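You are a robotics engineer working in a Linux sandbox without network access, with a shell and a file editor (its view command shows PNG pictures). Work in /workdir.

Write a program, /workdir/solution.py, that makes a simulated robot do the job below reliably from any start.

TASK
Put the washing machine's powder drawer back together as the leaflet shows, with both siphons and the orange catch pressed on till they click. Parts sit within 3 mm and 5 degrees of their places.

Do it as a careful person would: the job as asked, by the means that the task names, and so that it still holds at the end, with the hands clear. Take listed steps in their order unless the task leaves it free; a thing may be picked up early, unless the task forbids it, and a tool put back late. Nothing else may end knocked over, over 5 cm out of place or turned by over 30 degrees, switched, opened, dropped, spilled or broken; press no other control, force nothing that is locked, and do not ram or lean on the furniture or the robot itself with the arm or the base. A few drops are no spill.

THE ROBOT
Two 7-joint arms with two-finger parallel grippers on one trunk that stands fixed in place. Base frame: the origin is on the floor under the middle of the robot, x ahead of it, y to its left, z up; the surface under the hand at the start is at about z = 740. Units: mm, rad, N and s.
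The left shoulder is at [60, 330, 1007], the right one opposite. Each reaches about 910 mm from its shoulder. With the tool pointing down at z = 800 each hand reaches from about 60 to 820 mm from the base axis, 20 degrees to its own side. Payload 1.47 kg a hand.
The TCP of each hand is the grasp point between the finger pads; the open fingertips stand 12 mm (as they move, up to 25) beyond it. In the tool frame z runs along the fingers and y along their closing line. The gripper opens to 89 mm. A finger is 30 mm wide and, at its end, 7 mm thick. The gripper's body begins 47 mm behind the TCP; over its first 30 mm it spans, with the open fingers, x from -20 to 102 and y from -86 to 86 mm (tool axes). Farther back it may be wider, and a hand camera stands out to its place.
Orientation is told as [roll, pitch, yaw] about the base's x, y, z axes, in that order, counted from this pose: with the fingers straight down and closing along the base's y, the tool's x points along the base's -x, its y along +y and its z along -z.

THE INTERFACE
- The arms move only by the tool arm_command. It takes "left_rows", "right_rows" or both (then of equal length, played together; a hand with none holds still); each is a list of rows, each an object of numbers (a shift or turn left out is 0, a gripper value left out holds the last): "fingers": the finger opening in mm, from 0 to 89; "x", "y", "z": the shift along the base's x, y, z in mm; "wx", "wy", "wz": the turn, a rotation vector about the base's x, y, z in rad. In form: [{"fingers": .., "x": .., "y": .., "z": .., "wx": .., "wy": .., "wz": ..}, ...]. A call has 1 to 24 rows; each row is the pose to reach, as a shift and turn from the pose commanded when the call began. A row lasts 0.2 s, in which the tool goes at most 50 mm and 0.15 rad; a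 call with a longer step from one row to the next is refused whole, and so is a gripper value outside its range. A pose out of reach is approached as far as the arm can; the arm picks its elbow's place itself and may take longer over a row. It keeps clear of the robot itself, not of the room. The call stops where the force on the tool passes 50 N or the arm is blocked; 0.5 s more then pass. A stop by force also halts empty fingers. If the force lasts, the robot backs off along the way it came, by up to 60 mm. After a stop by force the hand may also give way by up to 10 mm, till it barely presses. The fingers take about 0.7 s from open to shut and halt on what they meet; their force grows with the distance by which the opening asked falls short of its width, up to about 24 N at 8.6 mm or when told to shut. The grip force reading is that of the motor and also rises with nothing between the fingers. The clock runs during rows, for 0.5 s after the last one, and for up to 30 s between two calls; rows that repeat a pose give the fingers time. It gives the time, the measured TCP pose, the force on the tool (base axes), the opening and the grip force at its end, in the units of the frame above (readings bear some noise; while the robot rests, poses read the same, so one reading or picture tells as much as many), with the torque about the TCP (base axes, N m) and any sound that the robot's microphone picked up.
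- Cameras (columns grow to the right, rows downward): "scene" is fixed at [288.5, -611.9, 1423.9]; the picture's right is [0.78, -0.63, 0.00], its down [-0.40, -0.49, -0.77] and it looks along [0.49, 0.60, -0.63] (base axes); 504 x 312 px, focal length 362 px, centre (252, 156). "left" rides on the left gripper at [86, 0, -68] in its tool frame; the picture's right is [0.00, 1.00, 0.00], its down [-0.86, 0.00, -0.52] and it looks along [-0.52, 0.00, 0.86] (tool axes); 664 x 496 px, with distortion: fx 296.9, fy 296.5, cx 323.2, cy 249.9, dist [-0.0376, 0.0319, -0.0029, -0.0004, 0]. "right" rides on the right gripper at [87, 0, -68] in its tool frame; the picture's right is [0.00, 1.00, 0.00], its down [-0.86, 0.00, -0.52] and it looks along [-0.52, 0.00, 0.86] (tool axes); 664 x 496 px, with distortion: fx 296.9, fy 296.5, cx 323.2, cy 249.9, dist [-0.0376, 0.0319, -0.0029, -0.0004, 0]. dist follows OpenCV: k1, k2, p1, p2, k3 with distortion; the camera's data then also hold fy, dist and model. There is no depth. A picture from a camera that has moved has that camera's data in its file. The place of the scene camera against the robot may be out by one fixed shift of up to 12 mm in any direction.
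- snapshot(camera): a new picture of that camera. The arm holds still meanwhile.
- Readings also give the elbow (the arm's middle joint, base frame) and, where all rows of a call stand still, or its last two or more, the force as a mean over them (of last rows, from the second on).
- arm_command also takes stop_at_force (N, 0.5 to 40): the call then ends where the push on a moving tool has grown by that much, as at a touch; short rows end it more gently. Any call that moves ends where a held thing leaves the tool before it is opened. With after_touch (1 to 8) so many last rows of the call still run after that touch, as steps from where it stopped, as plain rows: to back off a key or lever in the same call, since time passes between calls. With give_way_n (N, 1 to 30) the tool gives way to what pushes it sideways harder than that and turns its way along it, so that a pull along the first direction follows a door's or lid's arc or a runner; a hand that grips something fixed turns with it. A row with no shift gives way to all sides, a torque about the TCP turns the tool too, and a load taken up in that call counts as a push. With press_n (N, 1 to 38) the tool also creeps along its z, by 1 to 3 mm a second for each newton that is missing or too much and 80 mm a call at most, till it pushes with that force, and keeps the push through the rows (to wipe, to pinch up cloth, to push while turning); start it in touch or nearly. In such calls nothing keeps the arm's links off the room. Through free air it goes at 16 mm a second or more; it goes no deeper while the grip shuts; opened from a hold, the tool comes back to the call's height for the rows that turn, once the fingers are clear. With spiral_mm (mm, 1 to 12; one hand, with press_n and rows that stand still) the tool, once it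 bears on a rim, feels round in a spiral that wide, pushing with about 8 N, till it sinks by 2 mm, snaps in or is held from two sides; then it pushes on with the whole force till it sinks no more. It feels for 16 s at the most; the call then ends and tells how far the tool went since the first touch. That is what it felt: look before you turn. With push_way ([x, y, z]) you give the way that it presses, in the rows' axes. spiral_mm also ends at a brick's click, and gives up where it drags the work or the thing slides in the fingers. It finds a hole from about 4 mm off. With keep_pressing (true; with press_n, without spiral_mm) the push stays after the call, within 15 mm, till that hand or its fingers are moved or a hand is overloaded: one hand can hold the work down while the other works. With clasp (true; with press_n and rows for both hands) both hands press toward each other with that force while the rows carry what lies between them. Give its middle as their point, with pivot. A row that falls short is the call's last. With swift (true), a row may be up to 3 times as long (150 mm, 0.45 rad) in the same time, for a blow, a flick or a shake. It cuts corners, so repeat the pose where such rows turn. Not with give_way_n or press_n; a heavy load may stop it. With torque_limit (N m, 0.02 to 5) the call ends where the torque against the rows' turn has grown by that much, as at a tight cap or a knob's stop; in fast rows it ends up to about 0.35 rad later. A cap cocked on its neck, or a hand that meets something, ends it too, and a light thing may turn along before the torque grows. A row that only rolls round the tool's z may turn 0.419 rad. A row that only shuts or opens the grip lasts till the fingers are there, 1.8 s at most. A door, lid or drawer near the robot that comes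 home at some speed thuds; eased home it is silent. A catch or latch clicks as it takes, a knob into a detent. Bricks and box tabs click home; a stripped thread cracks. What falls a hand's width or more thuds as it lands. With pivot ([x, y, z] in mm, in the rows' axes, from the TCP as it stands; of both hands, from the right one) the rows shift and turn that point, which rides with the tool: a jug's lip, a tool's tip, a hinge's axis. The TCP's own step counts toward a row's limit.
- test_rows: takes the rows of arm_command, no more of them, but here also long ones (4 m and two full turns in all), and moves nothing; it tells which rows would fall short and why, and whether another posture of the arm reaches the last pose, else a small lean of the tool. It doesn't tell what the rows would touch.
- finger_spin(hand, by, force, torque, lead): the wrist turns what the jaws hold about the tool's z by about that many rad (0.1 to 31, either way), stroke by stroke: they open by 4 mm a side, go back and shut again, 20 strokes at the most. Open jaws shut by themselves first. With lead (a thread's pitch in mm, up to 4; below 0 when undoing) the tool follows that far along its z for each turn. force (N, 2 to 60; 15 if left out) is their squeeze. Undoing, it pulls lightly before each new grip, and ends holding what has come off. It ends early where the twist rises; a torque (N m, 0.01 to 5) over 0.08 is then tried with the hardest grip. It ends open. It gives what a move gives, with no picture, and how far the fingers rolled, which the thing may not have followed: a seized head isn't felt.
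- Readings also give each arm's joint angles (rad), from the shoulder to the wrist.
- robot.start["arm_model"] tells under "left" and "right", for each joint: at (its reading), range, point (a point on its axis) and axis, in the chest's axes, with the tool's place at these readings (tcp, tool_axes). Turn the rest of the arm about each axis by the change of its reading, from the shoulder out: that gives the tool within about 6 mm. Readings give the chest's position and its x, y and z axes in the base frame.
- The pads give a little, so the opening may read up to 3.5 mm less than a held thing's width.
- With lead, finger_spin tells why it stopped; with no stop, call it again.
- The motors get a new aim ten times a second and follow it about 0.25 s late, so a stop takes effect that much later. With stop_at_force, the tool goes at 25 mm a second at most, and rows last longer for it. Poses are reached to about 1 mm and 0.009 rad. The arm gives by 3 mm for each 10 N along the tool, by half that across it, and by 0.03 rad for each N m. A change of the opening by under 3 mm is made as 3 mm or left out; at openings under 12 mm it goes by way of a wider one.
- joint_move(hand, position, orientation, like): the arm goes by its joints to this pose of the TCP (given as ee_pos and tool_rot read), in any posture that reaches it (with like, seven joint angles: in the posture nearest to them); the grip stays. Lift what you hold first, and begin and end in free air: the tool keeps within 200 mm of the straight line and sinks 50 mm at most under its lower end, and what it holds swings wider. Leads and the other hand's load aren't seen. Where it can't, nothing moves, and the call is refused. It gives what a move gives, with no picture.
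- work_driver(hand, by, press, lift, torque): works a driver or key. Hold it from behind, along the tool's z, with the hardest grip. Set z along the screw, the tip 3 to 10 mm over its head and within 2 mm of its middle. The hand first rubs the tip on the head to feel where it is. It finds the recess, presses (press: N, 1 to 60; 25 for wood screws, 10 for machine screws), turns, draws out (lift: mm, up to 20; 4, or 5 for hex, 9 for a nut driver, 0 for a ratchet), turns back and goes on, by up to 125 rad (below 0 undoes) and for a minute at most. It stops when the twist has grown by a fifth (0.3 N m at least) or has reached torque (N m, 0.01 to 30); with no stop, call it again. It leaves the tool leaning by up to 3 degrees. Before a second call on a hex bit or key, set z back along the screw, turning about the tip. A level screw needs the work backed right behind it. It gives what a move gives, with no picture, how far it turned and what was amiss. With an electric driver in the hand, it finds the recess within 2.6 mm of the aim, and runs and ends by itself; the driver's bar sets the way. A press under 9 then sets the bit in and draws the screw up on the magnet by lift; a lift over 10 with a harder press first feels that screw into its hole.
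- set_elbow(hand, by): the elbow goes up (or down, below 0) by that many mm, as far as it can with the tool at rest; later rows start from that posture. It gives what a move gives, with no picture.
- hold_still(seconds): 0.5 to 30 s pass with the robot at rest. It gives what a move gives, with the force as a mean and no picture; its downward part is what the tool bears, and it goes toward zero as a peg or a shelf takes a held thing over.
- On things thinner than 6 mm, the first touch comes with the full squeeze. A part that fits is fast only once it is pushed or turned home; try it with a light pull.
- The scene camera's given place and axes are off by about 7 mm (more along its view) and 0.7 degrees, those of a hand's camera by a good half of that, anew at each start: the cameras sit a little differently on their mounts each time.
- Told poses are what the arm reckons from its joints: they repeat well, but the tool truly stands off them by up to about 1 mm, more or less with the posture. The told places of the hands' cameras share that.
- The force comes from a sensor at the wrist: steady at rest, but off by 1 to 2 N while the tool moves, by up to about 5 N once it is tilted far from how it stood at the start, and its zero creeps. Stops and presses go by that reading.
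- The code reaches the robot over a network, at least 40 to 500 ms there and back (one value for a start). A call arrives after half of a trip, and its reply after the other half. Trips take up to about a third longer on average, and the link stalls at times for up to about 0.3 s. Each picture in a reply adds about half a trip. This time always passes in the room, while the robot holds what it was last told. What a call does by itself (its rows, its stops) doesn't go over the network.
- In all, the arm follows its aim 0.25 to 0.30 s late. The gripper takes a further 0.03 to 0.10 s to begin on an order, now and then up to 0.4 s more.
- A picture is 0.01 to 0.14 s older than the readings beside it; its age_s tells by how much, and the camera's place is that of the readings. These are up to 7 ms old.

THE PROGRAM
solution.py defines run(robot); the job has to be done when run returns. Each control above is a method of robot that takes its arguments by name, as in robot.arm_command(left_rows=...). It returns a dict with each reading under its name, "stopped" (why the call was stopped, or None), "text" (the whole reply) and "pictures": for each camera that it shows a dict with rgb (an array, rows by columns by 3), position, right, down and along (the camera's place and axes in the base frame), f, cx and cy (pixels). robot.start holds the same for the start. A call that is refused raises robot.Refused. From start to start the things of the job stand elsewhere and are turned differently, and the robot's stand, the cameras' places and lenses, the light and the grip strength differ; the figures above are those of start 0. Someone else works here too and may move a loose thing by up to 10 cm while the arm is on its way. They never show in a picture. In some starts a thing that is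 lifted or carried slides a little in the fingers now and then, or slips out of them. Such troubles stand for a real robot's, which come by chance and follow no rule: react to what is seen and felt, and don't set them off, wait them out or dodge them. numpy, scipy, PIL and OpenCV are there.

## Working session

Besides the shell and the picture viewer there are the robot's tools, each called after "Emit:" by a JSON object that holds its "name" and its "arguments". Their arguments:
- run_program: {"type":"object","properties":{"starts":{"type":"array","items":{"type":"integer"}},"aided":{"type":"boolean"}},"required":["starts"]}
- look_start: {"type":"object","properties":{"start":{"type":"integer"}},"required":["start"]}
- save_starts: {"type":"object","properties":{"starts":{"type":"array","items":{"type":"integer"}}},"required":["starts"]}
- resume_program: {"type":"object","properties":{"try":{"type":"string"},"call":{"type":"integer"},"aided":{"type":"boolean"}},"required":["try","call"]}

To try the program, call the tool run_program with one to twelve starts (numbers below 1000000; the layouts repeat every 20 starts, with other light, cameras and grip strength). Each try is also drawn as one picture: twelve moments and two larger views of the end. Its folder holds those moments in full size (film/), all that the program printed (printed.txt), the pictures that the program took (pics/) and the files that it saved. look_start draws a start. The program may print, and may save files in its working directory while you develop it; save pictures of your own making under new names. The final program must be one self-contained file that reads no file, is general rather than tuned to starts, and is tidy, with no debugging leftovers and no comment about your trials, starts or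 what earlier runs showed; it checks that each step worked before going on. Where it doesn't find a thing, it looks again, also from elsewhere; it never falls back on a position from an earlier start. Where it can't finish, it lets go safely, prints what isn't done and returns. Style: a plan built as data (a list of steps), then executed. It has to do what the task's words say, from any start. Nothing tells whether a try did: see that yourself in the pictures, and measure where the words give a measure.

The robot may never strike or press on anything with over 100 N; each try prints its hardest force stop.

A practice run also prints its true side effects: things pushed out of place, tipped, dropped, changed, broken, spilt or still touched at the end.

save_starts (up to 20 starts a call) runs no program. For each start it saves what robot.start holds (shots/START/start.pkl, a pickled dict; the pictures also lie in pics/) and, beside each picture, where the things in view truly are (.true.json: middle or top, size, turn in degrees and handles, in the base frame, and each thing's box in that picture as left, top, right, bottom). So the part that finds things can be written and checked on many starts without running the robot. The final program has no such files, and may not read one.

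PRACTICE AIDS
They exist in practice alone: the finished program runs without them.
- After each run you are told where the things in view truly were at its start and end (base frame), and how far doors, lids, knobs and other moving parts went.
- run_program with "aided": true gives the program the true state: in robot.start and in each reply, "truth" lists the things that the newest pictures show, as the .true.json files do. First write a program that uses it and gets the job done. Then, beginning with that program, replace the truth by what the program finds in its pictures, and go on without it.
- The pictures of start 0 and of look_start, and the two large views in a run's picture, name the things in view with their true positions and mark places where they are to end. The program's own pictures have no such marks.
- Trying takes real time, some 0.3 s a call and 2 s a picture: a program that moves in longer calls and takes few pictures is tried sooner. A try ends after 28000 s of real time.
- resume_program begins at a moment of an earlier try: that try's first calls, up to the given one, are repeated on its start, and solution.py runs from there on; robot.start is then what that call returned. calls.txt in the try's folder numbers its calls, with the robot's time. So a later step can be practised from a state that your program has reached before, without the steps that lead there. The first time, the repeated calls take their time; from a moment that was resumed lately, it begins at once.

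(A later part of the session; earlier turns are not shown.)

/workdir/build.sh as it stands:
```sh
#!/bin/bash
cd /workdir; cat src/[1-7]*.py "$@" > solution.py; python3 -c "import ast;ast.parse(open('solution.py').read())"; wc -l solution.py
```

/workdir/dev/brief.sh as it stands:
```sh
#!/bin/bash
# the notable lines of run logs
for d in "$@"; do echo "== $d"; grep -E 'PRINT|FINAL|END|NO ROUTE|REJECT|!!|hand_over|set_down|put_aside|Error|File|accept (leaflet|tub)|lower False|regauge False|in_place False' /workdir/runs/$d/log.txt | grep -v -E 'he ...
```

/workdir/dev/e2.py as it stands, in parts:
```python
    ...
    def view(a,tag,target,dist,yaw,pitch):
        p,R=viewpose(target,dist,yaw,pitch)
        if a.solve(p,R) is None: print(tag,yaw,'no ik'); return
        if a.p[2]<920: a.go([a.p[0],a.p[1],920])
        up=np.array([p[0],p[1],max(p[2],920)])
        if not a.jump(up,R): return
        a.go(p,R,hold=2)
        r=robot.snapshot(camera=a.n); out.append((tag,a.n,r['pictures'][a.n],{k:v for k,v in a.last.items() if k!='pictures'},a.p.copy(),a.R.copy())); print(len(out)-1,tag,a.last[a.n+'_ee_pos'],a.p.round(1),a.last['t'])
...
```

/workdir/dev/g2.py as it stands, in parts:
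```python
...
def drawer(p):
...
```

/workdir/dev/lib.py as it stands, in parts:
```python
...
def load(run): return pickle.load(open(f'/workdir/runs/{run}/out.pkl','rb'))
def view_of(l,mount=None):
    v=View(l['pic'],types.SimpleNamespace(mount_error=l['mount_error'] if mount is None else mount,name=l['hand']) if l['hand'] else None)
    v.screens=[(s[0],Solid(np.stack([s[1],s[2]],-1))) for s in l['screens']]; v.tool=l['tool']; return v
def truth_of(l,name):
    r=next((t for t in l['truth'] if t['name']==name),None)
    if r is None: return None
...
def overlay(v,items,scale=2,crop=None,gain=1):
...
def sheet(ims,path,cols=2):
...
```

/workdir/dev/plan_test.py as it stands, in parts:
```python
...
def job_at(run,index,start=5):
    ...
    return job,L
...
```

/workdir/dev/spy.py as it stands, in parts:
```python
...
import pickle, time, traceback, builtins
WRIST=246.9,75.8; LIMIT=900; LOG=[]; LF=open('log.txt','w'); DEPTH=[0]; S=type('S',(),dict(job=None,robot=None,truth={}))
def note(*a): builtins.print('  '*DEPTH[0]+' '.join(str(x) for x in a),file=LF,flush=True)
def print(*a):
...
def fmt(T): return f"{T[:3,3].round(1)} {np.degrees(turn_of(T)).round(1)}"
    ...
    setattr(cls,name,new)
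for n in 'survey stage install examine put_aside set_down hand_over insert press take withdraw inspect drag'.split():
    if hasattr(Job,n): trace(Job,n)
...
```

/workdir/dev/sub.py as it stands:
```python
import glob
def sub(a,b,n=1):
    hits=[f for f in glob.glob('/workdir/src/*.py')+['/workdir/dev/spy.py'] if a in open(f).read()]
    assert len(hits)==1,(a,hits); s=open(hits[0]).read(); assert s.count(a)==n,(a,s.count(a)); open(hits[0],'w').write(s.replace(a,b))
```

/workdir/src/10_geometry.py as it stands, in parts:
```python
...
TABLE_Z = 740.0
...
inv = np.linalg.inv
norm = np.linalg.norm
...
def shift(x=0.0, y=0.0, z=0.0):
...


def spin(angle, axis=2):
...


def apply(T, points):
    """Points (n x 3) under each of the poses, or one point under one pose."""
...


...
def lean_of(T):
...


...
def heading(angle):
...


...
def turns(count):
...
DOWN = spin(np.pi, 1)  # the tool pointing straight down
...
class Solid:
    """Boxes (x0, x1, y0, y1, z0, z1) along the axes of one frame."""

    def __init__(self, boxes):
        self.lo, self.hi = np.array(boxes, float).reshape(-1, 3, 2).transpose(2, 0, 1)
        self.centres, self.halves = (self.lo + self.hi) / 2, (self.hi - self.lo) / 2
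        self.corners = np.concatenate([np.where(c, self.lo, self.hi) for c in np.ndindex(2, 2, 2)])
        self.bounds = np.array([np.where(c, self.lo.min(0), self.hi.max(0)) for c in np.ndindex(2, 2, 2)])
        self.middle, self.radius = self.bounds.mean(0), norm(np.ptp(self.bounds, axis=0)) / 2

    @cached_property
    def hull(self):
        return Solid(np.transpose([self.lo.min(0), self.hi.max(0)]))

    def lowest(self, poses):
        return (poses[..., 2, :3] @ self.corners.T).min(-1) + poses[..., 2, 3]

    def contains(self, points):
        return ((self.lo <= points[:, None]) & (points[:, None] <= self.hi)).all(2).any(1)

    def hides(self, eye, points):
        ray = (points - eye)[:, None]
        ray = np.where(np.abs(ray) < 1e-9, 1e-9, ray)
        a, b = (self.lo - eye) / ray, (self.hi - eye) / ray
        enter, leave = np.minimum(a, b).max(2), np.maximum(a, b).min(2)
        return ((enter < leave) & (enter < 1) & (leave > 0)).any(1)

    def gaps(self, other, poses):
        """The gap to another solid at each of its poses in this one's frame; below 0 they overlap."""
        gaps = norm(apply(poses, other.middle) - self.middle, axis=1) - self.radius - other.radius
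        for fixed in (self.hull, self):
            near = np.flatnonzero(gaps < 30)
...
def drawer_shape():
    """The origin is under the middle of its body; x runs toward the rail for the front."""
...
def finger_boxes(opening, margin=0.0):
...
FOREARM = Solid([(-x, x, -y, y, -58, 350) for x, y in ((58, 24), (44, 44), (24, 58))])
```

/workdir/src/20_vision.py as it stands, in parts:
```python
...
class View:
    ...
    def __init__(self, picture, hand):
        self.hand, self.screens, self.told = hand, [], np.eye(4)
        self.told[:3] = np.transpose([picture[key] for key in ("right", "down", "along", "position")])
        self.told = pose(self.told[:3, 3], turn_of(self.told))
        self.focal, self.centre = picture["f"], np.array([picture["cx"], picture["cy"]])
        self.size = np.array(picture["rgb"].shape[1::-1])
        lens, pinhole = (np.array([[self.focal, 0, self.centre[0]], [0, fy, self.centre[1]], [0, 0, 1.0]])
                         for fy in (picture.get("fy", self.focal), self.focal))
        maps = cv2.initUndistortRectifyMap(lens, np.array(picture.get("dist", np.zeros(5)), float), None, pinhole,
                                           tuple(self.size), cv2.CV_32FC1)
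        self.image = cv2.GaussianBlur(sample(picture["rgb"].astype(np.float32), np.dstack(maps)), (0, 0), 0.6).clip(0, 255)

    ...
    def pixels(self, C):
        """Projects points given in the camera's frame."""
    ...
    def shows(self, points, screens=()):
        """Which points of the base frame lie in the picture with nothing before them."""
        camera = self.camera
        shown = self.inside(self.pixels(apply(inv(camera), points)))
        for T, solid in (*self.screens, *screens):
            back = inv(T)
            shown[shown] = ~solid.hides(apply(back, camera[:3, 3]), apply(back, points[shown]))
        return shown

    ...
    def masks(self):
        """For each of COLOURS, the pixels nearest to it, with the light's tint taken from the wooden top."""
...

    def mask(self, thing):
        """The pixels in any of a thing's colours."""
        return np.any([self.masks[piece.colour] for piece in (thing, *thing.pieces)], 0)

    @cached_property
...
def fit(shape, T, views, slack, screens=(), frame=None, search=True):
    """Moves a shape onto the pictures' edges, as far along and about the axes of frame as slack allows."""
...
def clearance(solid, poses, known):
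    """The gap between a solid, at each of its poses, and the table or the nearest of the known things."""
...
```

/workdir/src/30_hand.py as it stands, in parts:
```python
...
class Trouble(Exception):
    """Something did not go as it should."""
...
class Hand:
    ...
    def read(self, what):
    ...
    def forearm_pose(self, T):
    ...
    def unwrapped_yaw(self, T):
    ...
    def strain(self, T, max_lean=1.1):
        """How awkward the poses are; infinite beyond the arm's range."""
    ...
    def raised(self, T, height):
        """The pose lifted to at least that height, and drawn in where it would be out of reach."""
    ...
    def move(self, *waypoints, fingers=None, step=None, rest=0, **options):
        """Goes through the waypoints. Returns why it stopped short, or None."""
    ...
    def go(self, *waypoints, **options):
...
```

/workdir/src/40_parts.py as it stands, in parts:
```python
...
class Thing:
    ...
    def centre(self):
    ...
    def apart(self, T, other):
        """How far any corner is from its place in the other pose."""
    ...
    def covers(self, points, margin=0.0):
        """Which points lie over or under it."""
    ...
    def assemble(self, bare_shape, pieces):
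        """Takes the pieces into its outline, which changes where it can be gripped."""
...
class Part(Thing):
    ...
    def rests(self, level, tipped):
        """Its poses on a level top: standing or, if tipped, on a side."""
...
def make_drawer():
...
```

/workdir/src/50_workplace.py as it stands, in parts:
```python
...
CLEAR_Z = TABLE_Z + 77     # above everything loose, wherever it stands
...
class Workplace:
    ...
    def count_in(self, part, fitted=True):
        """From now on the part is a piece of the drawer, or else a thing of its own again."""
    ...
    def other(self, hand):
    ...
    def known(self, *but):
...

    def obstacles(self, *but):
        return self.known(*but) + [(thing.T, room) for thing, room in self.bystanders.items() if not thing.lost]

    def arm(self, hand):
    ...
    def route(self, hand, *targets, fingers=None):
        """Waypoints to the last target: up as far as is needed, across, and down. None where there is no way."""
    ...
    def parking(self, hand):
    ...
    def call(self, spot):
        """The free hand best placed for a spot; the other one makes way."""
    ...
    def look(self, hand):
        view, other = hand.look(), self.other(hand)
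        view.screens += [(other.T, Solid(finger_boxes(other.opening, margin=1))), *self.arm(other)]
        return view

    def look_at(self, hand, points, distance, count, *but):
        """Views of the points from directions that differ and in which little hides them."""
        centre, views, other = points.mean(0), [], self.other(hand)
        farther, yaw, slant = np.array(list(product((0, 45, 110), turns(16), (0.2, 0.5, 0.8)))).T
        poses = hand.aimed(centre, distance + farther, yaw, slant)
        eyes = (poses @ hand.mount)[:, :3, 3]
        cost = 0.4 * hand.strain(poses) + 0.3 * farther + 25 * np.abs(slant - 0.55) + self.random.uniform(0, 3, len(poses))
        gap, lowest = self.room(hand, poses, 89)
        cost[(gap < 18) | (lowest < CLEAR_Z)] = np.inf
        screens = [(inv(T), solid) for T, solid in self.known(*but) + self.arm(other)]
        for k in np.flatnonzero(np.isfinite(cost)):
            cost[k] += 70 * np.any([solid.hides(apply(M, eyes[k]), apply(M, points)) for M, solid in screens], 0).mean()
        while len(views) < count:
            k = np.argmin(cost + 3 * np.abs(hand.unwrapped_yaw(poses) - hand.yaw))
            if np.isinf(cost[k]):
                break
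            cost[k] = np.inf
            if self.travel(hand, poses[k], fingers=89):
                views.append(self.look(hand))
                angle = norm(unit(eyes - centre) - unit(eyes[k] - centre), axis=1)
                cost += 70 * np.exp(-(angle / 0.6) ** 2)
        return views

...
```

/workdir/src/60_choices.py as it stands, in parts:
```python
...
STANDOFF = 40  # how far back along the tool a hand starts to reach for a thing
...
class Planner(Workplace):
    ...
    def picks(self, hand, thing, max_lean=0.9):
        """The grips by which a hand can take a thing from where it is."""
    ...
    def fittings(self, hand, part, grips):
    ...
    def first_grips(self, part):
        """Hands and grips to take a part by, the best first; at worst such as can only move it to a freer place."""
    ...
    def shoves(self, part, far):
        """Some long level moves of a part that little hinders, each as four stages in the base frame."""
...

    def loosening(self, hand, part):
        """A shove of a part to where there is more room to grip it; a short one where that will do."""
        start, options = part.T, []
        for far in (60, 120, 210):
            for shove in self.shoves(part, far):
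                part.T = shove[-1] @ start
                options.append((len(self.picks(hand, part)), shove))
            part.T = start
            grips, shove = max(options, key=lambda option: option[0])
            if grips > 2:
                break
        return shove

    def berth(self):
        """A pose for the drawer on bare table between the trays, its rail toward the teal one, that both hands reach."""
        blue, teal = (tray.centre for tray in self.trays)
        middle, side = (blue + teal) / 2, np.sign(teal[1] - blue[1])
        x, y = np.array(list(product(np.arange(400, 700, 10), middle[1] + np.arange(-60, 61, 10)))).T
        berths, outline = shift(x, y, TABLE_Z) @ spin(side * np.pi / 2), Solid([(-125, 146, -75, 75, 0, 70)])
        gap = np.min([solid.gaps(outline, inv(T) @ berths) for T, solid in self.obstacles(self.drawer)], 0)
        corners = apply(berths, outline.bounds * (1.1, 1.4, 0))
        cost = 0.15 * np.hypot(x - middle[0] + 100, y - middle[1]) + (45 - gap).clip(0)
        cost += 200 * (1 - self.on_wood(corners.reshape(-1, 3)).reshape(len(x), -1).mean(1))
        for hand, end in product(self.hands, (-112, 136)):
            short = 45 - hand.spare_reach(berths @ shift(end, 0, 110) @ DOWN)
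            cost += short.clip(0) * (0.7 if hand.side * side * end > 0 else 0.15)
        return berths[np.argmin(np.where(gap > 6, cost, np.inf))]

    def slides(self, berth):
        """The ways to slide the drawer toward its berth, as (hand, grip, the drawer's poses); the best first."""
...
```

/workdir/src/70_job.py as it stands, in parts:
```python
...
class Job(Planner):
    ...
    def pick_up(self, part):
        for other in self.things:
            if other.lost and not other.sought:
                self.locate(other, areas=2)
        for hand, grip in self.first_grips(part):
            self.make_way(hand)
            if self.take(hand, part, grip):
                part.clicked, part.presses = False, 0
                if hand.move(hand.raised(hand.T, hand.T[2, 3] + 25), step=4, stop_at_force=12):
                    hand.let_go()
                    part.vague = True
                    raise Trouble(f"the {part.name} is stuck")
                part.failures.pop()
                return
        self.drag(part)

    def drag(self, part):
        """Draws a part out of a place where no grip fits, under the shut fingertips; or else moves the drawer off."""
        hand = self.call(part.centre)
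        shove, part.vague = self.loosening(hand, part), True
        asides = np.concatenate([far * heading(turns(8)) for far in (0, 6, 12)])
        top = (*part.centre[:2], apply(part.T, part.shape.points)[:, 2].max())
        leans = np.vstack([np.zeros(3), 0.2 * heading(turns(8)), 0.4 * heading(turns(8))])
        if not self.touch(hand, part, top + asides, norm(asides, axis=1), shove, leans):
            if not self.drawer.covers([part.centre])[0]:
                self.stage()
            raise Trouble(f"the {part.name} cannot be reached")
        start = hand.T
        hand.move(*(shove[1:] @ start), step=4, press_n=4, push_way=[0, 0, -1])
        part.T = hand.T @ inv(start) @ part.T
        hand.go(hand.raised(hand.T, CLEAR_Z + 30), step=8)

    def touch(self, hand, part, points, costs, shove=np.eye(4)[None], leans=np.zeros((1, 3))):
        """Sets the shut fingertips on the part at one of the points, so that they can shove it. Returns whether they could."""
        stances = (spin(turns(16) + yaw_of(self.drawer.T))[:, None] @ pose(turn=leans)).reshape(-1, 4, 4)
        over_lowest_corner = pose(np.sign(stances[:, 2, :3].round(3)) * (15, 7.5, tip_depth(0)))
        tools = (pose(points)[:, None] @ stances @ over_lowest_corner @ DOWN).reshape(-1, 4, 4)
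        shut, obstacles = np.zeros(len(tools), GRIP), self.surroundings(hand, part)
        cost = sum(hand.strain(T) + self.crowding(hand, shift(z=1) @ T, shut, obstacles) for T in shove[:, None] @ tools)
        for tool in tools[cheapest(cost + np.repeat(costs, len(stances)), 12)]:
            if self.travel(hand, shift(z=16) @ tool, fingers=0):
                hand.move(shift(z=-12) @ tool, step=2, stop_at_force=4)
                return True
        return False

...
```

```bash
cd /workdir/dev && cat > reach8.py <<'EOF'
from plan_test import *
job,L=job_at('031_start208',45,8)
for h in job.hands: h.T=job.parking(h); h.yaw=h.unwrapped_yaw(h.T)
job.parts[0].lost=True
for t in (job.drawer,*job.trays,*job.bystanders): print(t.name,t.lost,fmt(t.T))
T0=job.drawer.T
job2,_=job_at('029_start128',22,8)
for P,Q in zip(job.parts,job2.parts): P.T=Q.T; P.lost=Q.lost
homes=[P.T for P in job.parts]
for x in (625,650,670,690):
    job.drawer.T=shift(x,-10,740)@spin(np.pi/2); out=[]
    for P,T in zip(job.parts,homes): P.T=T; P.fitted=False
    job.drawer.assemble(drawer_shape(),[])
    for P in job.parts:
        best=[]
        for h in job.hands:
            w=job.fittings(h,P,job.picks(h,P)) if len(job.picks(h,P)) else []
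            best.append(f"{w[0].cost:.0f}/{lean_of(w[0].target@w[0].grip['G']@DOWN):.2f}" if w else '-')
        out.append(P.name[-6:]+':'+','.join(best)); job.count_in(P)
    print(x,*out)
L=load('031_start208')
idx=[k for k,l in enumerate(L) if 60<l['call']<=88]; print([(k,L[k]['call']) for k in idx])
P=job.parts[0]
ims=[overlay(view_of(L[k]),[(P.shape,L[idx[3]]['things']['lane divider'],(255,0,0),[])],scale=1) for k in idx[:6]]
sheet(ims,'/tmp/a.png',3)
EOF
python3 reach8.py
```

```text
powder drawer False [624.9  -20.54 740.  ] [ 0.    0.   90.43]
blue tray False [ 634.26 -320.13  740.  ] [ 0.    0.   90.09]
teal tray False [647.51 309.59 740.  ] [ 0.    0.   94.49]
leaflet False [485.75  -4.6  740.  ] [-20.79 -21.67  90.49]
tub False [369.83 416.47 740.  ] [ 0.  0. 90.]Traceback (most recent call last):
  File "/workdir/dev/reach8.py", line 17, in <module>
    w=job.fittings(h,P,job.picks(h,P)) if len(job.picks(h,P)) else []
                                              ~~~~~~~~~^^^^^
  File "<string>", line 1399, in picks
ValueError: matmul: Input operand 0 does not have enough dimensions (has 0, gufunc core with signature (n?,k),(k,m?)->(n?,m?) requires 1)
```

View /tmp/a.png

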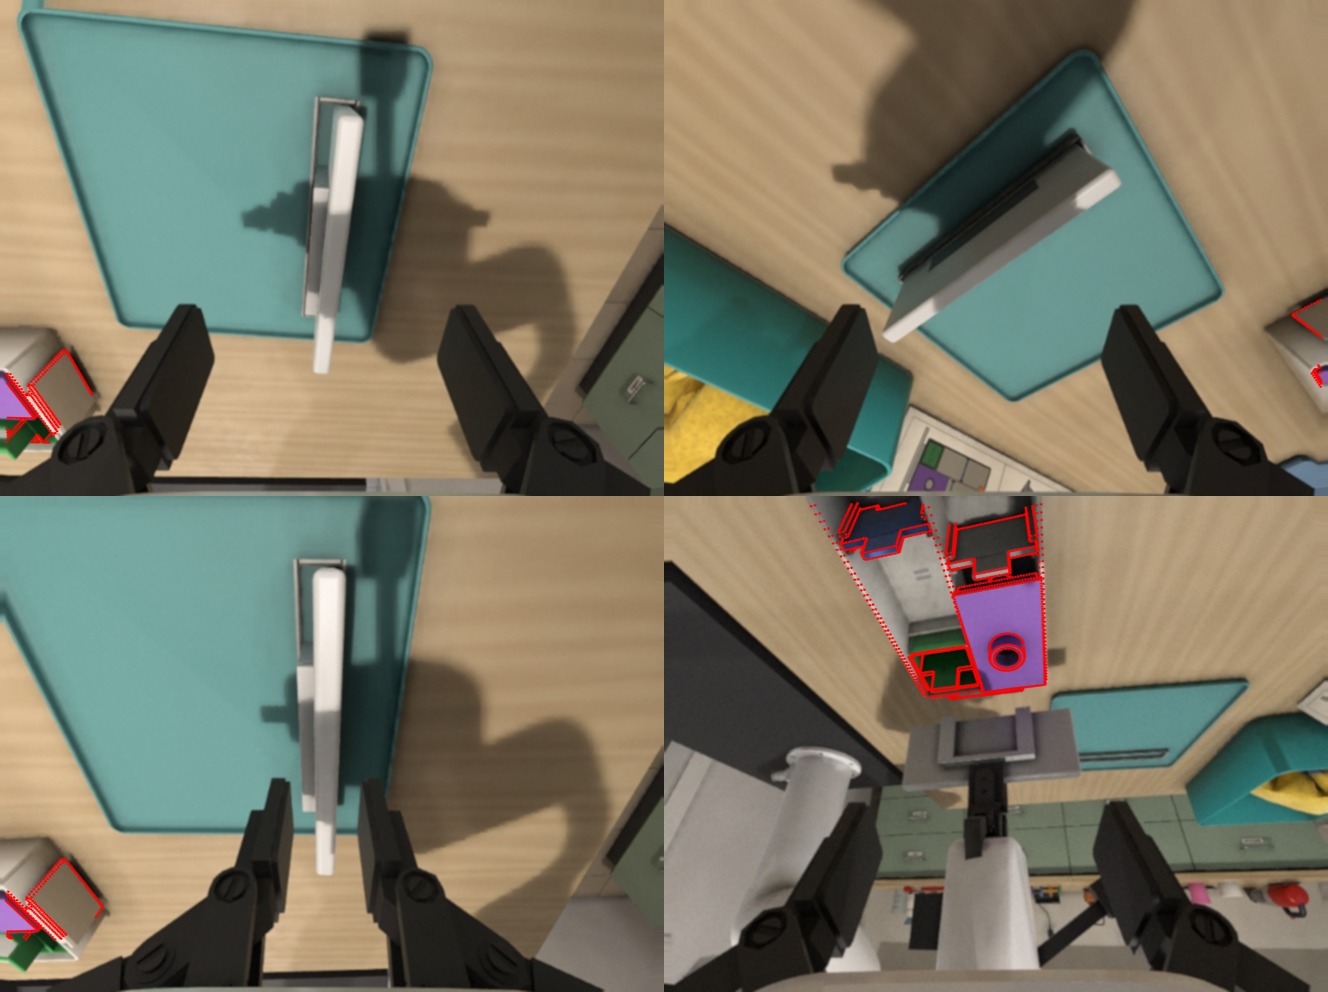

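```bash
cd /workdir/dev && sed -i "s/job2,_=job_at('029_start128',22,8)/L2=load('029_start128'); job2,_=job_at('029_start128',next(k for k,l in enumerate(L2) if 'examine' in l['tag']),8)/; s#/tmp/a.png#/tmp/phantom.png#" reach8.py && python3 reach8.py
```

```text
powder drawer False [624.9  -20.54 740.  ] [ 0.    0.   90.43]
blue tray False [ 634.26 -320.13  740.  ] [ 0.    0.   90.09]
teal tray False [647.51 309.59 740.  ] [ 0.    0.   94.49]
leaflet False [485.75  -4.6  740.  ] [-20.79 -21.67  90.49]
tub False [369.83 416.47 740.  ] [ 0.  0. 90.]
625 ivider:-,19/0.00 d gate:-,19/0.00 siphon:-,25/0.00 siphon:-,23/0.00 insert:21/0.00,- er lid:28/0.00,-  catch:-,41/0.00  front:24/0.00,-
650 ivider:-,19/0.00 d gate:-,27/0.00 siphon:-,25/0.00 siphon:-,23/0.00 insert:21/0.00,- er lid:28/0.00,-  catch:-,41/0.00  front:24/0.00,-
670 ivider:-,19/0.00 d gate:-,39/0.26 siphon:-,28/0.00 siphon:-,23/0.00 insert:27/0.00,- er lid:28/0.00,-  catch:-,41/0.00  front:24/0.00,-
690 ivider:-,19/0.00 d gate:-,39/0.26 siphon:-,52/0.26 siphon:-,23/0.00 insert:39/0.26,- er lid:28/0.00,-  catch:-,41/0.00  front:24/0.00,-
[(22, 63), (23, 65), (24, 68), (25, 70), (26, 72), (27, 74), (28, 76), (29, 79), (30, 81), (31, 83), (32, 85), (33, 88)]
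```

View /tmp/phantom.png

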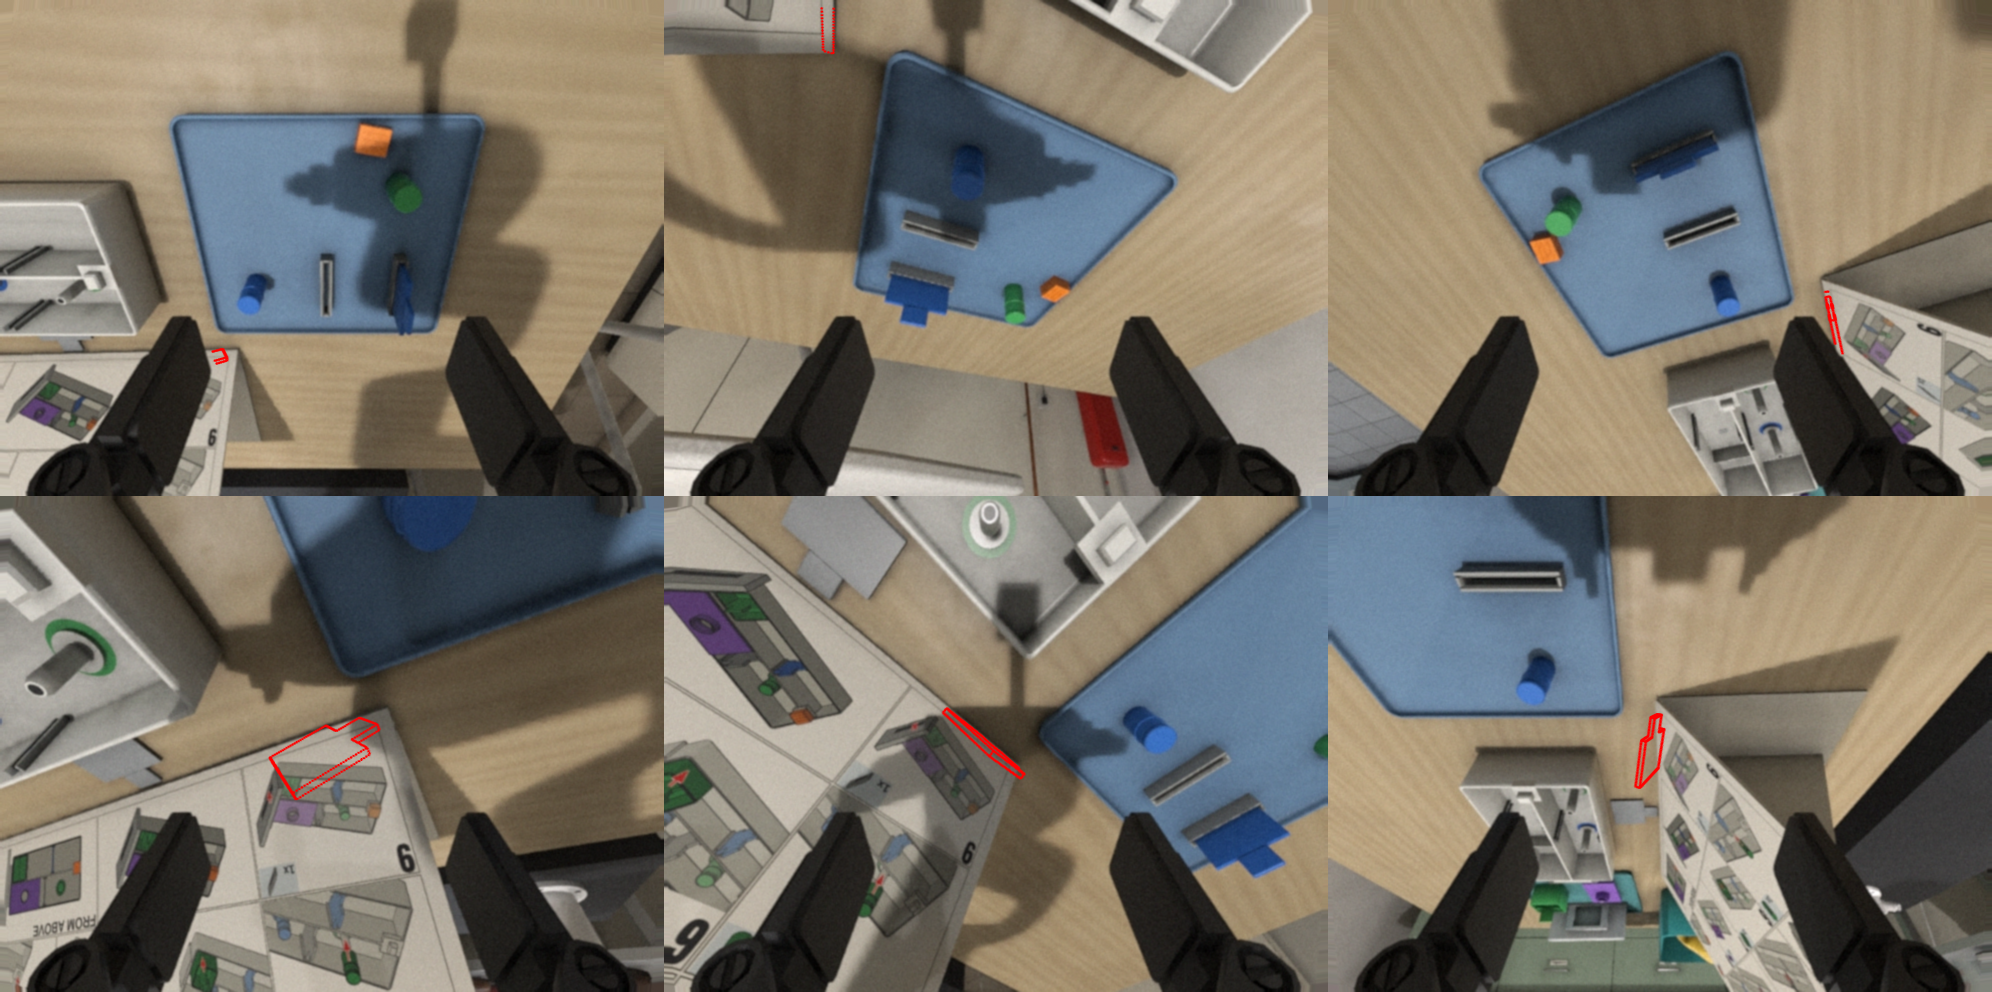

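```bash
cd /workdir/dev && python3 - <<'EOF'
from sub import sub
sub('''        self.hand, self.screens, self.told = hand, [], np.eye(4)
''','''        self.hand, self.screens, self.bystanders, self.told = hand, [], [], np.eye(4)
''')
sub('''        for T, solid in (*self.screens, *screens):
''','''        for T, solid in (*self.screens, *self.bystanders, *screens):
''')
sub('''    def mask(self, thing):
        """The pixels in any of a thing's colours."""
        return np.any([self.masks[piece.colour] for piece in (thing, *thing.pieces)], 0)
''','''    @cached_property
    def backdrop(self):
        """The pixels on what only stands by, such as the leaflet with its drawings of the parts."""
        covered = np.zeros(self.image.shape[:2], np.uint8)
        for T, shape in self.bystanders:
            C = apply(inv(self.camera) @ T, shape.points)
            if (C[:, 2] > 20).any():
                cv2.fillConvexPoly(covered, cv2.convexHull(self.pixels(C[C[:, 2] > 20]).astype(np.int32)), 1)
        return cv2.dilate(covered, np.ones((9, 9))) > 0

    def mask(self, thing):
        """The pixels in any of a thing's colours; while it is not yet made out, none of the backdrop."""
        return np.any([self.masks[piece.colour] for piece in (thing, *thing.pieces)], 0) & ~(self.backdrop & thing.vague)
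''')
sub('''        view.screens += [(other.T, Solid(finger_boxes(other.opening, margin=1))), *self.arm(other)]
''','''        view.screens += [(other.T, Solid(finger_boxes(other.opening, margin=1))), *self.arm(other)]
        view.bystanders = self.scenery()
''')
sub('''    def obstacles(self, *but):
''','''    def scenery(self):
        return [(thing.T, thing.shape) for thing in self.bystanders if not thing.lost]

    def obstacles(self, *but):
''')
sub('''for T, solid in self.known(*but) + self.arm(other)]''','''for T, solid in self.known(*but) + self.scenery() + self.arm(other)]''')
s=open('/workdir/src/60_choices.py').read()
a=s.index('    def loosening('); b=s.index('    def berth(')
s=s[:a]+'''    def loosening(self, part):
        """How many grips the best shove of a part makes room for, and that shove; a short one where that will do."""
        start, options = part.T, []
        for far in (60, 120, 210):
            for shove in self.shoves(part, far):
                part.T = shove[-1] @ start
                options.append((sum(len(self.picks(hand, part)) for hand in self.hands), shove))
            part.T = start
            best = max(options, key=lambda option: option[0])
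            if best[0] > 2:
                break
        return best

'''+s[b:]
open('/workdir/src/60_choices.py','w').write(s)
s=open('/workdir/src/70_job.py').read()
a=s.index('    def drag('); b=s.index('    def touch(')
s=s[:a]+'''    def free(self, part):
        """Makes room round a part that no grip fits: shoves it along, or moves the drawer away from it."""
        grips, shove = self.loosening(part)
        can_yield = not self.drawer.covers([part.centre])[0] and self.drawer.apart(self.drawer.T, self.berth()) >= 15
        if (grips or not can_yield) and self.drag(part, shove):
            return
        if not can_yield:
            raise Trouble(f"the {part.name} cannot be reached")
        self.stage()

    def drag(self, part, shove):
        """Draws a part along under the shut fingertips. Returns whether they could get at it."""
        hand, part.vague = self.call(part.centre), True
        asides = np.concatenate([far * heading(turns(8)) for far in (0, 6, 12)])
        leans = np.vstack([np.zeros(3), 0.2 * heading(turns(8)), 0.4 * heading(turns(8))])
        top = (*part.centre[:2], apply(part.T, part.shape.points)[:, 2].max())
        if not self.touch(hand, part, top + asides, norm(asides, axis=1), shove, leans):
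            return False
        start = hand.T
        hand.move(*(shove[1:] @ start), step=4, press_n=4, push_way=[0, 0, -1])
        part.T = hand.T @ inv(start) @ part.T
        hand.go(hand.raised(hand.T, CLEAR_Z + 30), step=8)
        return True

'''+s[b:]
s=s.replace('''                return
        self.drag(part)
''','''                return
        self.free(part)
''')
open('/workdir/src/70_job.py','w').write(s)
sub("inspect drag'","inspect free drag'")
EOF
cat > corridor.py <<'EOF'
from plan_test import *
job,L=job_at('031_start208',45,8)
L2=load('029_start128'); job2,_=job_at('029_start128',next(k for k,l in enumerate(L2) if 'examine' in l['tag']),8)
job.parts[0].T=job2.parts[0].T
rng=np.random.default_rng(int(sys.argv[1]))
for h in job.hands: h.T=job.parking(h); h.yaw=h.unwrapped_yaw(h.T); h.can_follow=lambda w:True
class Done(Exception): pass
def travel(hand,*t,fingers=None):
    if job.route(hand,*t,fingers=fingers): raise Done(t[-1])
    return False
job.travel=travel; job.make_way=lambda h:None
lo=job.loosening
def loosening(p): r=lo(p); job.mv=r[1]; return r
job.loosening=loosening
def stage():
    b=job.berth(); s=job.slides(b); job.drawer.T=b; out.append(f'STAGE{b[:2,3].round()}/{len(s)}')
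job.stage=stage; D=job.drawer.T
for P in [job.parts[k] for k in eval(sys.argv[2])]:
    home=P.T; n=0
    while n<6:
        job.drawer.T=D
        at=(rng.uniform(470,570),rng.uniform(-220,220))
        R=np.concatenate([P.rests(TABLE_Z,True)] if P.lies_on else [P.rests(TABLE_Z,False)])
        T=shift(*at)@spin(rng.uniform(0,6.28))@R[rng.integers(len(R))]
        if clearance(P.shape,T[None],job.known(P)+job.scenery())[0]<0.05: continue
        n+=1; P.T=T; P.lost=False; out=[]; t0=time.time()
        for k in range(6):
            opts=job.first_grips(P); ok=[(h,g) for h,g in opts if job.route(h,h.raised(P.T@g['G']@shift(z=-STANDOFF),0),fingers=g['opening'])]
            out.append(f"{P.centre[:2].round()}:{len(ok)}/{len(opts)}")
            if ok: break
            try: job.free(P)
            except Done as d: out.append(f"{lean_of(d.args[0]@DOWN):.2f}"); P.T=job.mv[-1]@P.T
            except Trouble as e: out.append('NOREACH')
        print(P.name,*out,f'{time.time()-t0:.0f}s',flush=True)
    P.T=home
EOF
(timeout 560 python3 corridor.py 1 '[0,0,2]' > /tmp/c1.txt 2>&1 &) ; timeout 560 python3 corridor.py 2 '[1,7,1]'; sleep 20; cat /tmp/c1.txt
```

```text
liquid gate [529. 117.]:1/1 2s
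liquid gate [525.  58.]:0/0 STAGE[680.  -5.]/36 [525.  58.]:0/0 0.20 [552.  98.]:9/9 13s
liquid gate [567. 152.]:2/2 1s
liquid gate [522. -77.]:0/0 STAGE[670.  -5.]/36 [522. -77.]:0/0 0.20 [ 566. -134.]:8/8 11s
liquid gate [533. 124.]:0/0 0.20 [569. 146.]:1/1 6s
liquid gate [527.  12.]:0/0 STAGE[690.  -5.]/36 [527.  12.]:1/1 8s
drawer front [524. -35.]:0/0 STAGE[680.  -5.]/36 [524. -35.]:0/0 0.20 [588. -32.]:15/15 22s
drawer front [522.  73.]:0/0 STAGE[680.  -5.]/36 [522.  73.]:0/0 0.00 [570. 131.]:6/6 18s
drawer front [522. -34.]:0/0 STAGE[680.  -5.]/36 [522. -34.]:0/0 0.20 [577. -87.]:9/9 15s
drawer front [521.  58.]:0/0 STAGE[680.  -5.]/36 [521.  58.]:0/0 0.00 [578. 111.]:9/9 14s
drawer front [521.  84.]:0/0 STAGE[680.  -5.]/36 [521.  84.]:0/0 0.00 [580. 122.]:9/9 15s
drawer front [524. -45.]:0/0 0.20 [ 532. -245.]:9/9 8s
liquid gate [526. 147.]:1/1 0s
liquid gate [518. -18.]:0/0 STAGE[670.  -5.]/36 [518. -18.]:0/0 NOREACH [518. -18.]:0/0 NOREACH [518. -18.]:0/0 NOREACH [518. -18.]:0/0 NOREACH [518. -18.]:0/0 NOREACH 13s
liquid gate [519. -24.]:0/0 STAGE[670. -15.]/36 [519. -24.]:0/0 NOREACH [519. -24.]:0/0 NOREACH [519. -24.]:0/0 NOREACH [519. -24.]:0/0 NOREACH [519. -24.]:0/0 NOREACH 14s
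liquid gate [568. 148.]:2/2 1s
liquid gate [ 525. -128.]:0/0 STAGE[680.  -5.]/36 [ 525. -128.]:0/0 0.20 [ 574. -143.]:8/8 6s
liquid gate [515. 132.]:0/0 0.20 [554. 132.]:7/7 4s
lane divider [524. -75.]:0/0 STAGE[680.  -5.]/36 [524. -75.]:0/0 0.20 [561. -34.]:5/5 14s
lane divider [532. 122.]:1/1 1s
lane divider [534. 134.]:0/0 0.20 [534. 127.]:7/7 5s
lane divider [521. 125.]:0/0 0.20 [572. 142.]:8/8 6s
lane divider [531. 135.]:1/1 1s
lane divider [523.  49.]:0/0 0.20 [530. 141.]:1/1 7s
lane divider [525.  25.]:0/0 0.20 [524. 153.]:1/1 9s
lane divider [ 524. -126.]:0/0 STAGE[680.  -5.]/36 [ 524. -126.]:0/0 0.20 [ 574. -129.]:8/8 11s
lane divider [542. 134.]:2/2 1s
lane divider [528. 138.]:0/0 0.20 [579. 139.]:9/9 8s
lane divider [567. 149.]:1/1 1s
lane divider [522. 121.]:0/0 0.20 [558. 146.]:7/7 4s
softener siphon [523.  29.]:9/9 7s
softener siphon [502. 111.]:0/0 0.20 [536. 157.]:5/5 20s
softener siphon [518. 185.]:6/6 3s
softener siphon [502.  47.]:9/9 5s
softener siphon [526. 118.]:9/9 4s
softener siphon [528. -60.]:12/12 8s
```

```bash
cd /workdir/dev && cat > noreach.py <<'EOF'
exec(open('corridor.py').read().split('for P in [job')[0])
P=job.parts[1]; out=[]
P.T=shift(518,-18)@spin(0.1)@P.rests(TABLE_Z,True)[0]; P.lost=False; job.drawer.T=shift(670,-5,740)@spin(np.pi/2)
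cr=job.crowding
def crowding(hand,tools,grips,obs):
    r=cr(hand,tools,grips,obs)
    if len(tools)==6528:
        lean=lean_of(tools@DOWN).round(1); fa=clearance(FOREARM, hand.forearm_pose(tools), obs)>10.3
        print('   ',hand.name,*[f"lean{l}: fore {(fa&(lean==l)).sum()} all {(np.isfinite(r)&(lean==l)).sum()} strain {(np.isfinite(r+hand.strain(tools))&(lean==l)).sum()} |" for l in np.unique(lean)])
    return r
job.crowding=crowding
g,sh=job.loosening(P); print(g,apply(sh[-1],P.centre))
for h in job.hands:
    job.call=lambda s:h
    try: print(job.drag(P,sh))
    except Done as d: print('ok')
EOF
python3 noreach.py 1
```

```text
5 [566.29 -18.21 742.35]
    left lean0.0: fore 0 all 0 strain 0 | lean0.2: fore 576 all 1 strain 1 | lean0.4: fore 718 all 13 strain 10 |
    left lean0.0: fore 0 all 0 strain 0 | lean0.2: fore 916 all 134 strain 134 | lean0.4: fore 708 all 154 strain 130 |
    left lean0.0: fore 0 all 0 strain 0 | lean0.2: fore 1162 all 639 strain 612 | lean0.4: fore 664 all 223 strain 181 |
    left lean0.0: fore 128 all 100 strain 96 | lean0.2: fore 1374 all 1004 strain 867 | lean0.4: fore 628 all 139 strain 100 |
False
    right lean0.0: fore 0 all 0 strain 0 | lean0.2: fore 398 all 0 strain 0 | lean0.4: fore 904 all 14 strain 10 |
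    right lean0.0: fore 0 all 0 strain 0 | lean0.2: fore 858 all 131 strain 131 | lean0.4: fore 900 all 237 strain 201 |
    right lean0.0: fore 0 all 0 strain 0 | lean0.2: fore 1126 all 618 strain 609 | lean0.4: fore 770 all 277 strain 181 |
    right lean0.0: fore 32 all 26 strain 24 | lean0.2: fore 1352 all 974 strain 900 | lean0.4: fore 674 all 145 strain 89 |
False
```

```bash
cd /workdir/dev && python3 - <<'EOF'
from sub import sub
sub('(-235, 235, -20, 60, 0, 315)','(-235, 235, -14, 60, 0, 315)')
EOF
python3 noreach.py 1 | grep -v lean; cd .. && ./build.sh dev/spy.py
```

```text
16 [573.78 -14.46 742.35]
ok
ok
2013 solution.py
```

Emit:
{"name": "resume_program", "arguments": {"try": "030_start208", "call": 86, "aided": true}}

```text
start 208: the program ran to its end; ended at 1478 s after 527 calls; force stops 0; side effects: none; picture: runs/032_start208/film.png
truly, at the start (base frame, mm): powder drawer middle [736.0, -2.0, 769.0], turned 166.0 degrees; liquid gate middle [590.0, -390.0, 775.0], turned 90.0 degrees; lane divider middle [590.0, -320.0, 775.0], turned 90.0 degrees; dosing insert middle [706.0, 268.0, 776.0], turned 94.0 degrees; softener lid middle [600.0, 270.0, 756.0], turned 94.0 degrees; drawer front middle [643.0, 374.0, 780.0], turned 94.0 degrees; softener siphon middle [590.0, -250.0, 763.0], turned 90.0 degrees; bleach siphon middle [690.0, -380.0, 763.0], turned 90.0 degrees; release catch middle [727.0, -355.0, 751.0], turned 171.0 degrees; drawer leaflet middle [391.0, -11.0, 873.0], turned 92.0 degrees; blue parts tray middle [635.0, -320.0, 749.0], turned 90.0 degrees; yellow t-shirt middle [367.0, 406.0, 776.0], its own corners (two of the hem, then the upper outer ends) [[446.0, 410.0, 745.0], [374.0, 402.0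, 745.0], [318.0, 504.0, 745.0], [422.0, 329.0, 745.0]], the middle of its top edge [283.0, 429.0, 749.0], 21% lying open
truly, at the end (base frame, mm): powder drawer middle [679.0, 1.0, 769.0], turned 90.0 degrees; liquid gate middle [710.0, -33.0, 775.0], turned 90.0 degrees; lane divider middle [647.0, -8.0, 775.0], turned -90.0 degrees; dosing insert middle [711.0, 90.0, 776.0], turned 90.0 degrees; softener lid middle [648.0, 63.0, 795.0], turned 90.0 degrees; drawer front middle [678.0, 133.0, 778.0], turned 90.0 degrees; bleach siphon middle [647.0, -63.0, 767.0], turned 98.0 degrees; release catch middle [679.0, -115.0, 797.0], turned -91.0 degrees; blue parts tray middle [635.0, -320.0, 749.0], turned 90.0 degrees; teal parts tray middle [647.0, 309.0, 746.0], turned 94.0 degrees; yellow t-shirt middle [367.0, 406.0, 776.0], its own corners (two of the hem, then the upper outer ends) [[446.0, 410.0, 745.0], [374.0, 402.0, 745.0], [318.0, 504.0, 745.0], [422.0, 329.0, 745.0]], the middle of its top edge [283.0, 429.0, 749.0], 21% lying open; small washing tub middle [370.0, 415.0, 785.0], turned 90.0 degrees
The drawer is back together.
```

```bash
cd /workdir && grep -v -E 'accept (powder|blue tray|teal tray|softener|bleach|release|liquid|dosing|drawer front)' runs/032_start208/log.txt | cut -c1-170 | head -40;  W=150 dev/brief.sh 032_start208
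```

```text
survey() #0
  accept leaflet 0.69/286 [413 -12 872] lean 27 yaw 92 | err [22 -1 -1] 0 92
  accept tub 0.43/606 [372 417 785] lean 0 yaw -91 | err [2 2 0] 0 90
stage() #18
  berth [620.  -16.7 740. ] [ 0.  0. 90.]
  mount [ 3.5  0.3 -9.6] [-0.3 -0.2 -0. ] drawer [625.8 -19.6 740. ] [ 0.   0.  90.2]
  mount [-1.3 -1.   4.7] [-0.1 -0.  -0.1] drawer [624.9 -21.1 740. ] [ 0.   0.  90.1]
REJECT lane divider 0.19/432 -
install(lane divider) #60
  REJECT lane divider 0.35/637 [ 634 -320  771] lean 0 yaw 90 | err [ 112 -298   29] 90 -155
  REJECT lane divider 0.34/658 [ 634 -320  771] lean 0 yaw 90 | err [ 112 -298   29] 90 -155
  REJECT lane divider 0.02/478 [ 634 -320  771] lean 0 yaw 90 | err [ 112 -298   29] 90 -155
  accept lane divider 0.49/504 [ 580 -106  777] lean 142 yaw 73 | err [ 58 -84  35] 90 -155
  examine(lane divider) #87
    REJECT lane divider 0.30/627 [ 580 -106  777] lean 142 yaw 73 | err [ 58 -84  35] 90 -155
  REJECT lane divider 0.00/339 [ 580 -106  777] lean 142 yaw 73 | err [ 58 -84  35] 90 -155
  accept lane divider 0.45/318 [682 -90 809] lean 104 yaw 21 | err [160 -68  67] 90 -155
  examine(lane divider) #109
    REJECT lane divider 0.40/532 [682 -90 809] lean 104 yaw 21 | err [160 -68  67] 90 -155
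  REJECT lane divider 0.00/325 [682 -90 809] lean 104 yaw 21 | err [160 -68  67] 90 -155
  REJECT lane divider 0.00/442 [682 -90 809] lean 104 yaw 21 | err [160 -68  67] 90 -155
  REJECT lane divider 0.00/555 [682 -90 809] lean 104 yaw 21 | err [160 -68  67] 90 -155
  REJECT lane divider 0.28/419 [682 -90 809] lean 104 yaw 21 | err [160 -68  67] 90 -155
  accept lane divider 0.67/466 [521 -22 742] lean 90 yaw 2 | err [-1  0  0] 90 -155
  examine(lane divider) #150
    accept lane divider 0.67/578 [521 -23 742] lean 90 yaw -178 | err [-1 -1  0] 90 -155
  free(lane divider) #157
    berth [670.   -5.1 740. ] [ 0.  0. 90.]
    drag(lane divider, .) #157
    stage() #157
      berth [670.   -5.1 740. ] [ 0.  0. 90.]
      take(left, powder drawer, grip(w2/36 tip[90.  0. 33.] z[ 0.  0. -1.] c31)) #158 [ 0.2  0.1 -0.4]
PRINT Trying to fit the lane divider: the powder drawer has moved
survey() #160
  !! unfold left [ 0.5  0.7 -0.1  0.7  0.   1.8 -1.1] [ 0.4 -0.3 -0.1  2.1 -0.1  1.1  0.3]
  !! unfold right [ 0.7  0.2 -1.   1.5  0.2  1.5 -0.3] [ 0.6 -0.3 -0.2  2.  -0.2  1.1  0.4]
stage() #178
  berth [670.   -5.1 740. ] [ 0.  0. 90.]
  take(left, powder drawer, grip(w2/36 tip[90. 64. 33.] z[ 0.  0. -1.] c34)) #179 [ 0.5 -0.3 -0.2]
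install(lane divider) #186
== 032_start208
accept leaflet 0.69/286 [413 -12 872] lean 27 yaw 92 | err [22 -1 -1] 0 92
accept tub 0.43/606 [372 417 785] lean 0 yaw -91 | err [2 2 0] 0 90
REJECT lane divider 0.19/432 -
REJECT lane divider 0.35/637 [ 634 -320  771] lean 0 yaw 90 | err [ 112 -298   29] 90 -155
REJECT lane divider 0.34/658 [ 634 -320  771] lean 0 yaw 90 | err [ 112 -298   29] 90 -155
REJECT lane divider 0.02/478 [ 634 -320  771] lean 0 yaw 90 | err [ 112 -298   29] 90 -155
REJECT lane divider 0.30/627 [ 580 -106  777] lean 142 yaw 73 | err [ 58 -84  35] 90 -155
REJECT lane divider 0.00/339 [ 580 -106  777] lean 142 yaw 73 | err [ 58 -84  35] 90 -155
REJECT lane divider 0.40/532 [682 -90 809] lean 104 yaw 21 | err [160 -68  67] 90 -155
REJECT lane divider 0.00/325 [682 -90 809] lean 104 yaw 21 | err [160 -68  67] 90 -155
REJECT lane divider 0.00/442 [682 -90 809] lean 104 yaw 21 | err [160 -68  67] 90 -155
REJECT lane divider 0.00/555 [682 -90 809] lean 104 yaw 21 | err [160 -68  67] 90 -155
REJECT lane divider 0.28/419 [682 -90 809] lean 104 yaw 21 | err [160 -68  67] 90 -155
PRINT fit the lane divider: the powder drawer has moved
!! unfold left [ 0.5  0.7 -0.1  0.7  0.   1.8 -1.1] [ 0.4 -0.3 -0.1  2.1 -0.1  1.1  0.3]
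!! unfold right [ 0.7  0.2 -1.   1.5  0.2  1.5 -0.3] [ 0.6 -0.3 -0.2  2.  -0.2  1.1  0.4]
hand_over(left, lane divider, <hand_over 225 grip(w59/75 tip[ 1.  0. -5.] z[1. 0. 0.] c71) at [540. 122. 836.] next grip(w4/20 tip[ 0. -0. 44.] z[ 0. 
!! 249 stopped in row 19 (right hand): the held thing left the tool; the commanded pose is now the measured one
PRINT fit the liquid gate: the liquid gate slipped out of the right hand
!! 419 stopped in row 7 (right hand): the held thing left the tool; the commanded pose is now the measured one
PRINT fit the release catch: the release catch slipped out of the right hand
hand_over(right, release catch, <hand_over 368 grip(w24/40 tip[17.  0. -1.] z[0.5  0.   0.87] c58) at [675.  -5. 876.] next grip(w24/40 tip[-2.  0. 10
...
```

```bash
cd /workdir/dev && cat > chk.py <<'EOF'
from lib import *
L=load('032_start208'); D=make_drawer()
idx=[k for k,l in enumerate(L) if 148<l['call']<=160]
ims=[]
for k in idx:
    l=L[k]; v=view_of(l); T=l['things']['powder drawer']; tr=truth_of(l,'powder drawer')
    s=fit(D.shape,T,[v],7*np.array((1,1,.7,.003,.003,.01)))
    print(l['call'],l['tag'][-30:],fmt(T),fmt(tr) if tr is not None else None,round(s.score,2),s.count)
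    ims.append(overlay(v,[(D.shape,T,(255,0,0),[])],scale=1))
sheet(ims[-2:],'/tmp/chk.png',2)
EOF
python3 chk.py
```

```text
150 t install locate look_at _look [624.71 -20.79 740.  ] [ 0.    0.   90.12] [626.   -20.15 740.  ] [ 0.  0. 90.] 0.67 1057
152 ine look_closely look_at _look [624.88 -21.02 740.  ] [ 0.    0.   90.13] [626.   -20.15 740.  ] [ 0.  0. 90.] 0.69 771
154 ine look_closely look_at _look [624.88 -21.02 740.  ] [ 0.    0.   90.13] [626.   -20.15 740.  ] [ 0.  0. 90.] 0.66 832
157 ine look_closely look_at _look [624.88 -21.02 740.  ] [ 0.    0.   90.13] [626.   -20.15 740.  ] [ 0.  0. 90.] 0.72 956
160  pick_up free stage take _look [624.9  -21.02 740.  ] [ 0.    0.   90.15] [699.   -48.15 740.  ] [ 0.  0. 90.] 0.23 587
```

View /tmp/chk.png

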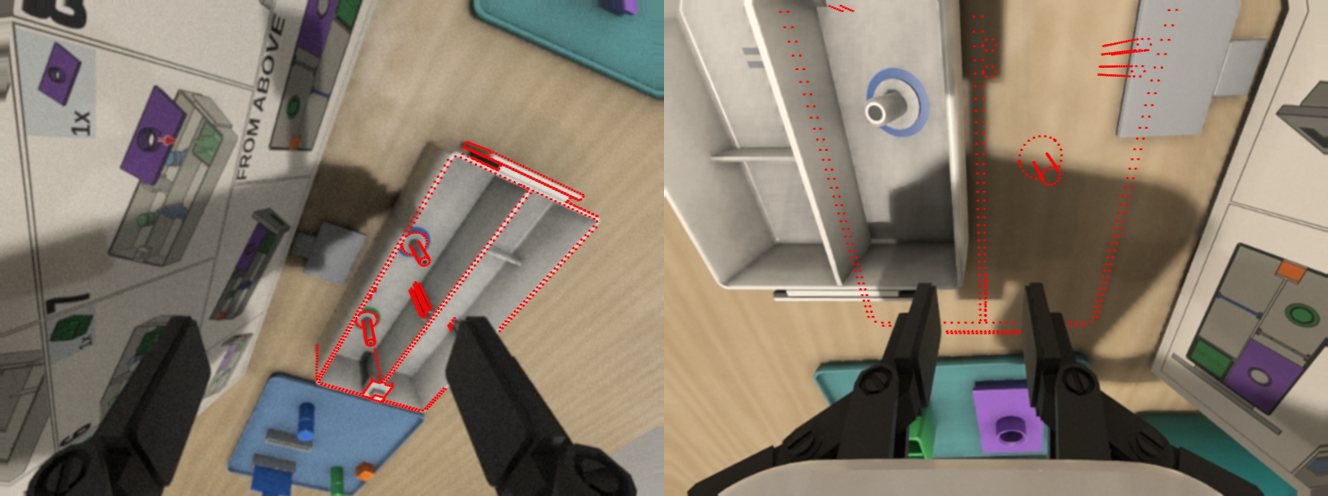

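```bash
cd /workdir && sed -i 's/LIMIT=900/LIMIT=1500/' dev/spy.py && ./build.sh dev/spy.py dev/drop.py; cat dev/drops.sh
```

```text
2038 solution.py
#!/bin/bash
cd /workdir/runs; for r in "$@"; do echo == $r; awk '/DROP|slipped/{w=1} w&&/^ *accept/{print; w=0} /FAILED|FINAL|END|hand_over|set_down|drag|Error|force/{print} /PRINT Try/&&!/slipped/{print}' $r/log.txt | sed 's/^ *//; s/PRINT Trying to //; s/accept/landed/; s/grip(\([^ ]*\) tip[^z]*z/(\1 z/g' | cut -c1-${W:-135} | uniq -c | sed 's/^ *1 //' | head -${N:-40}; done
```

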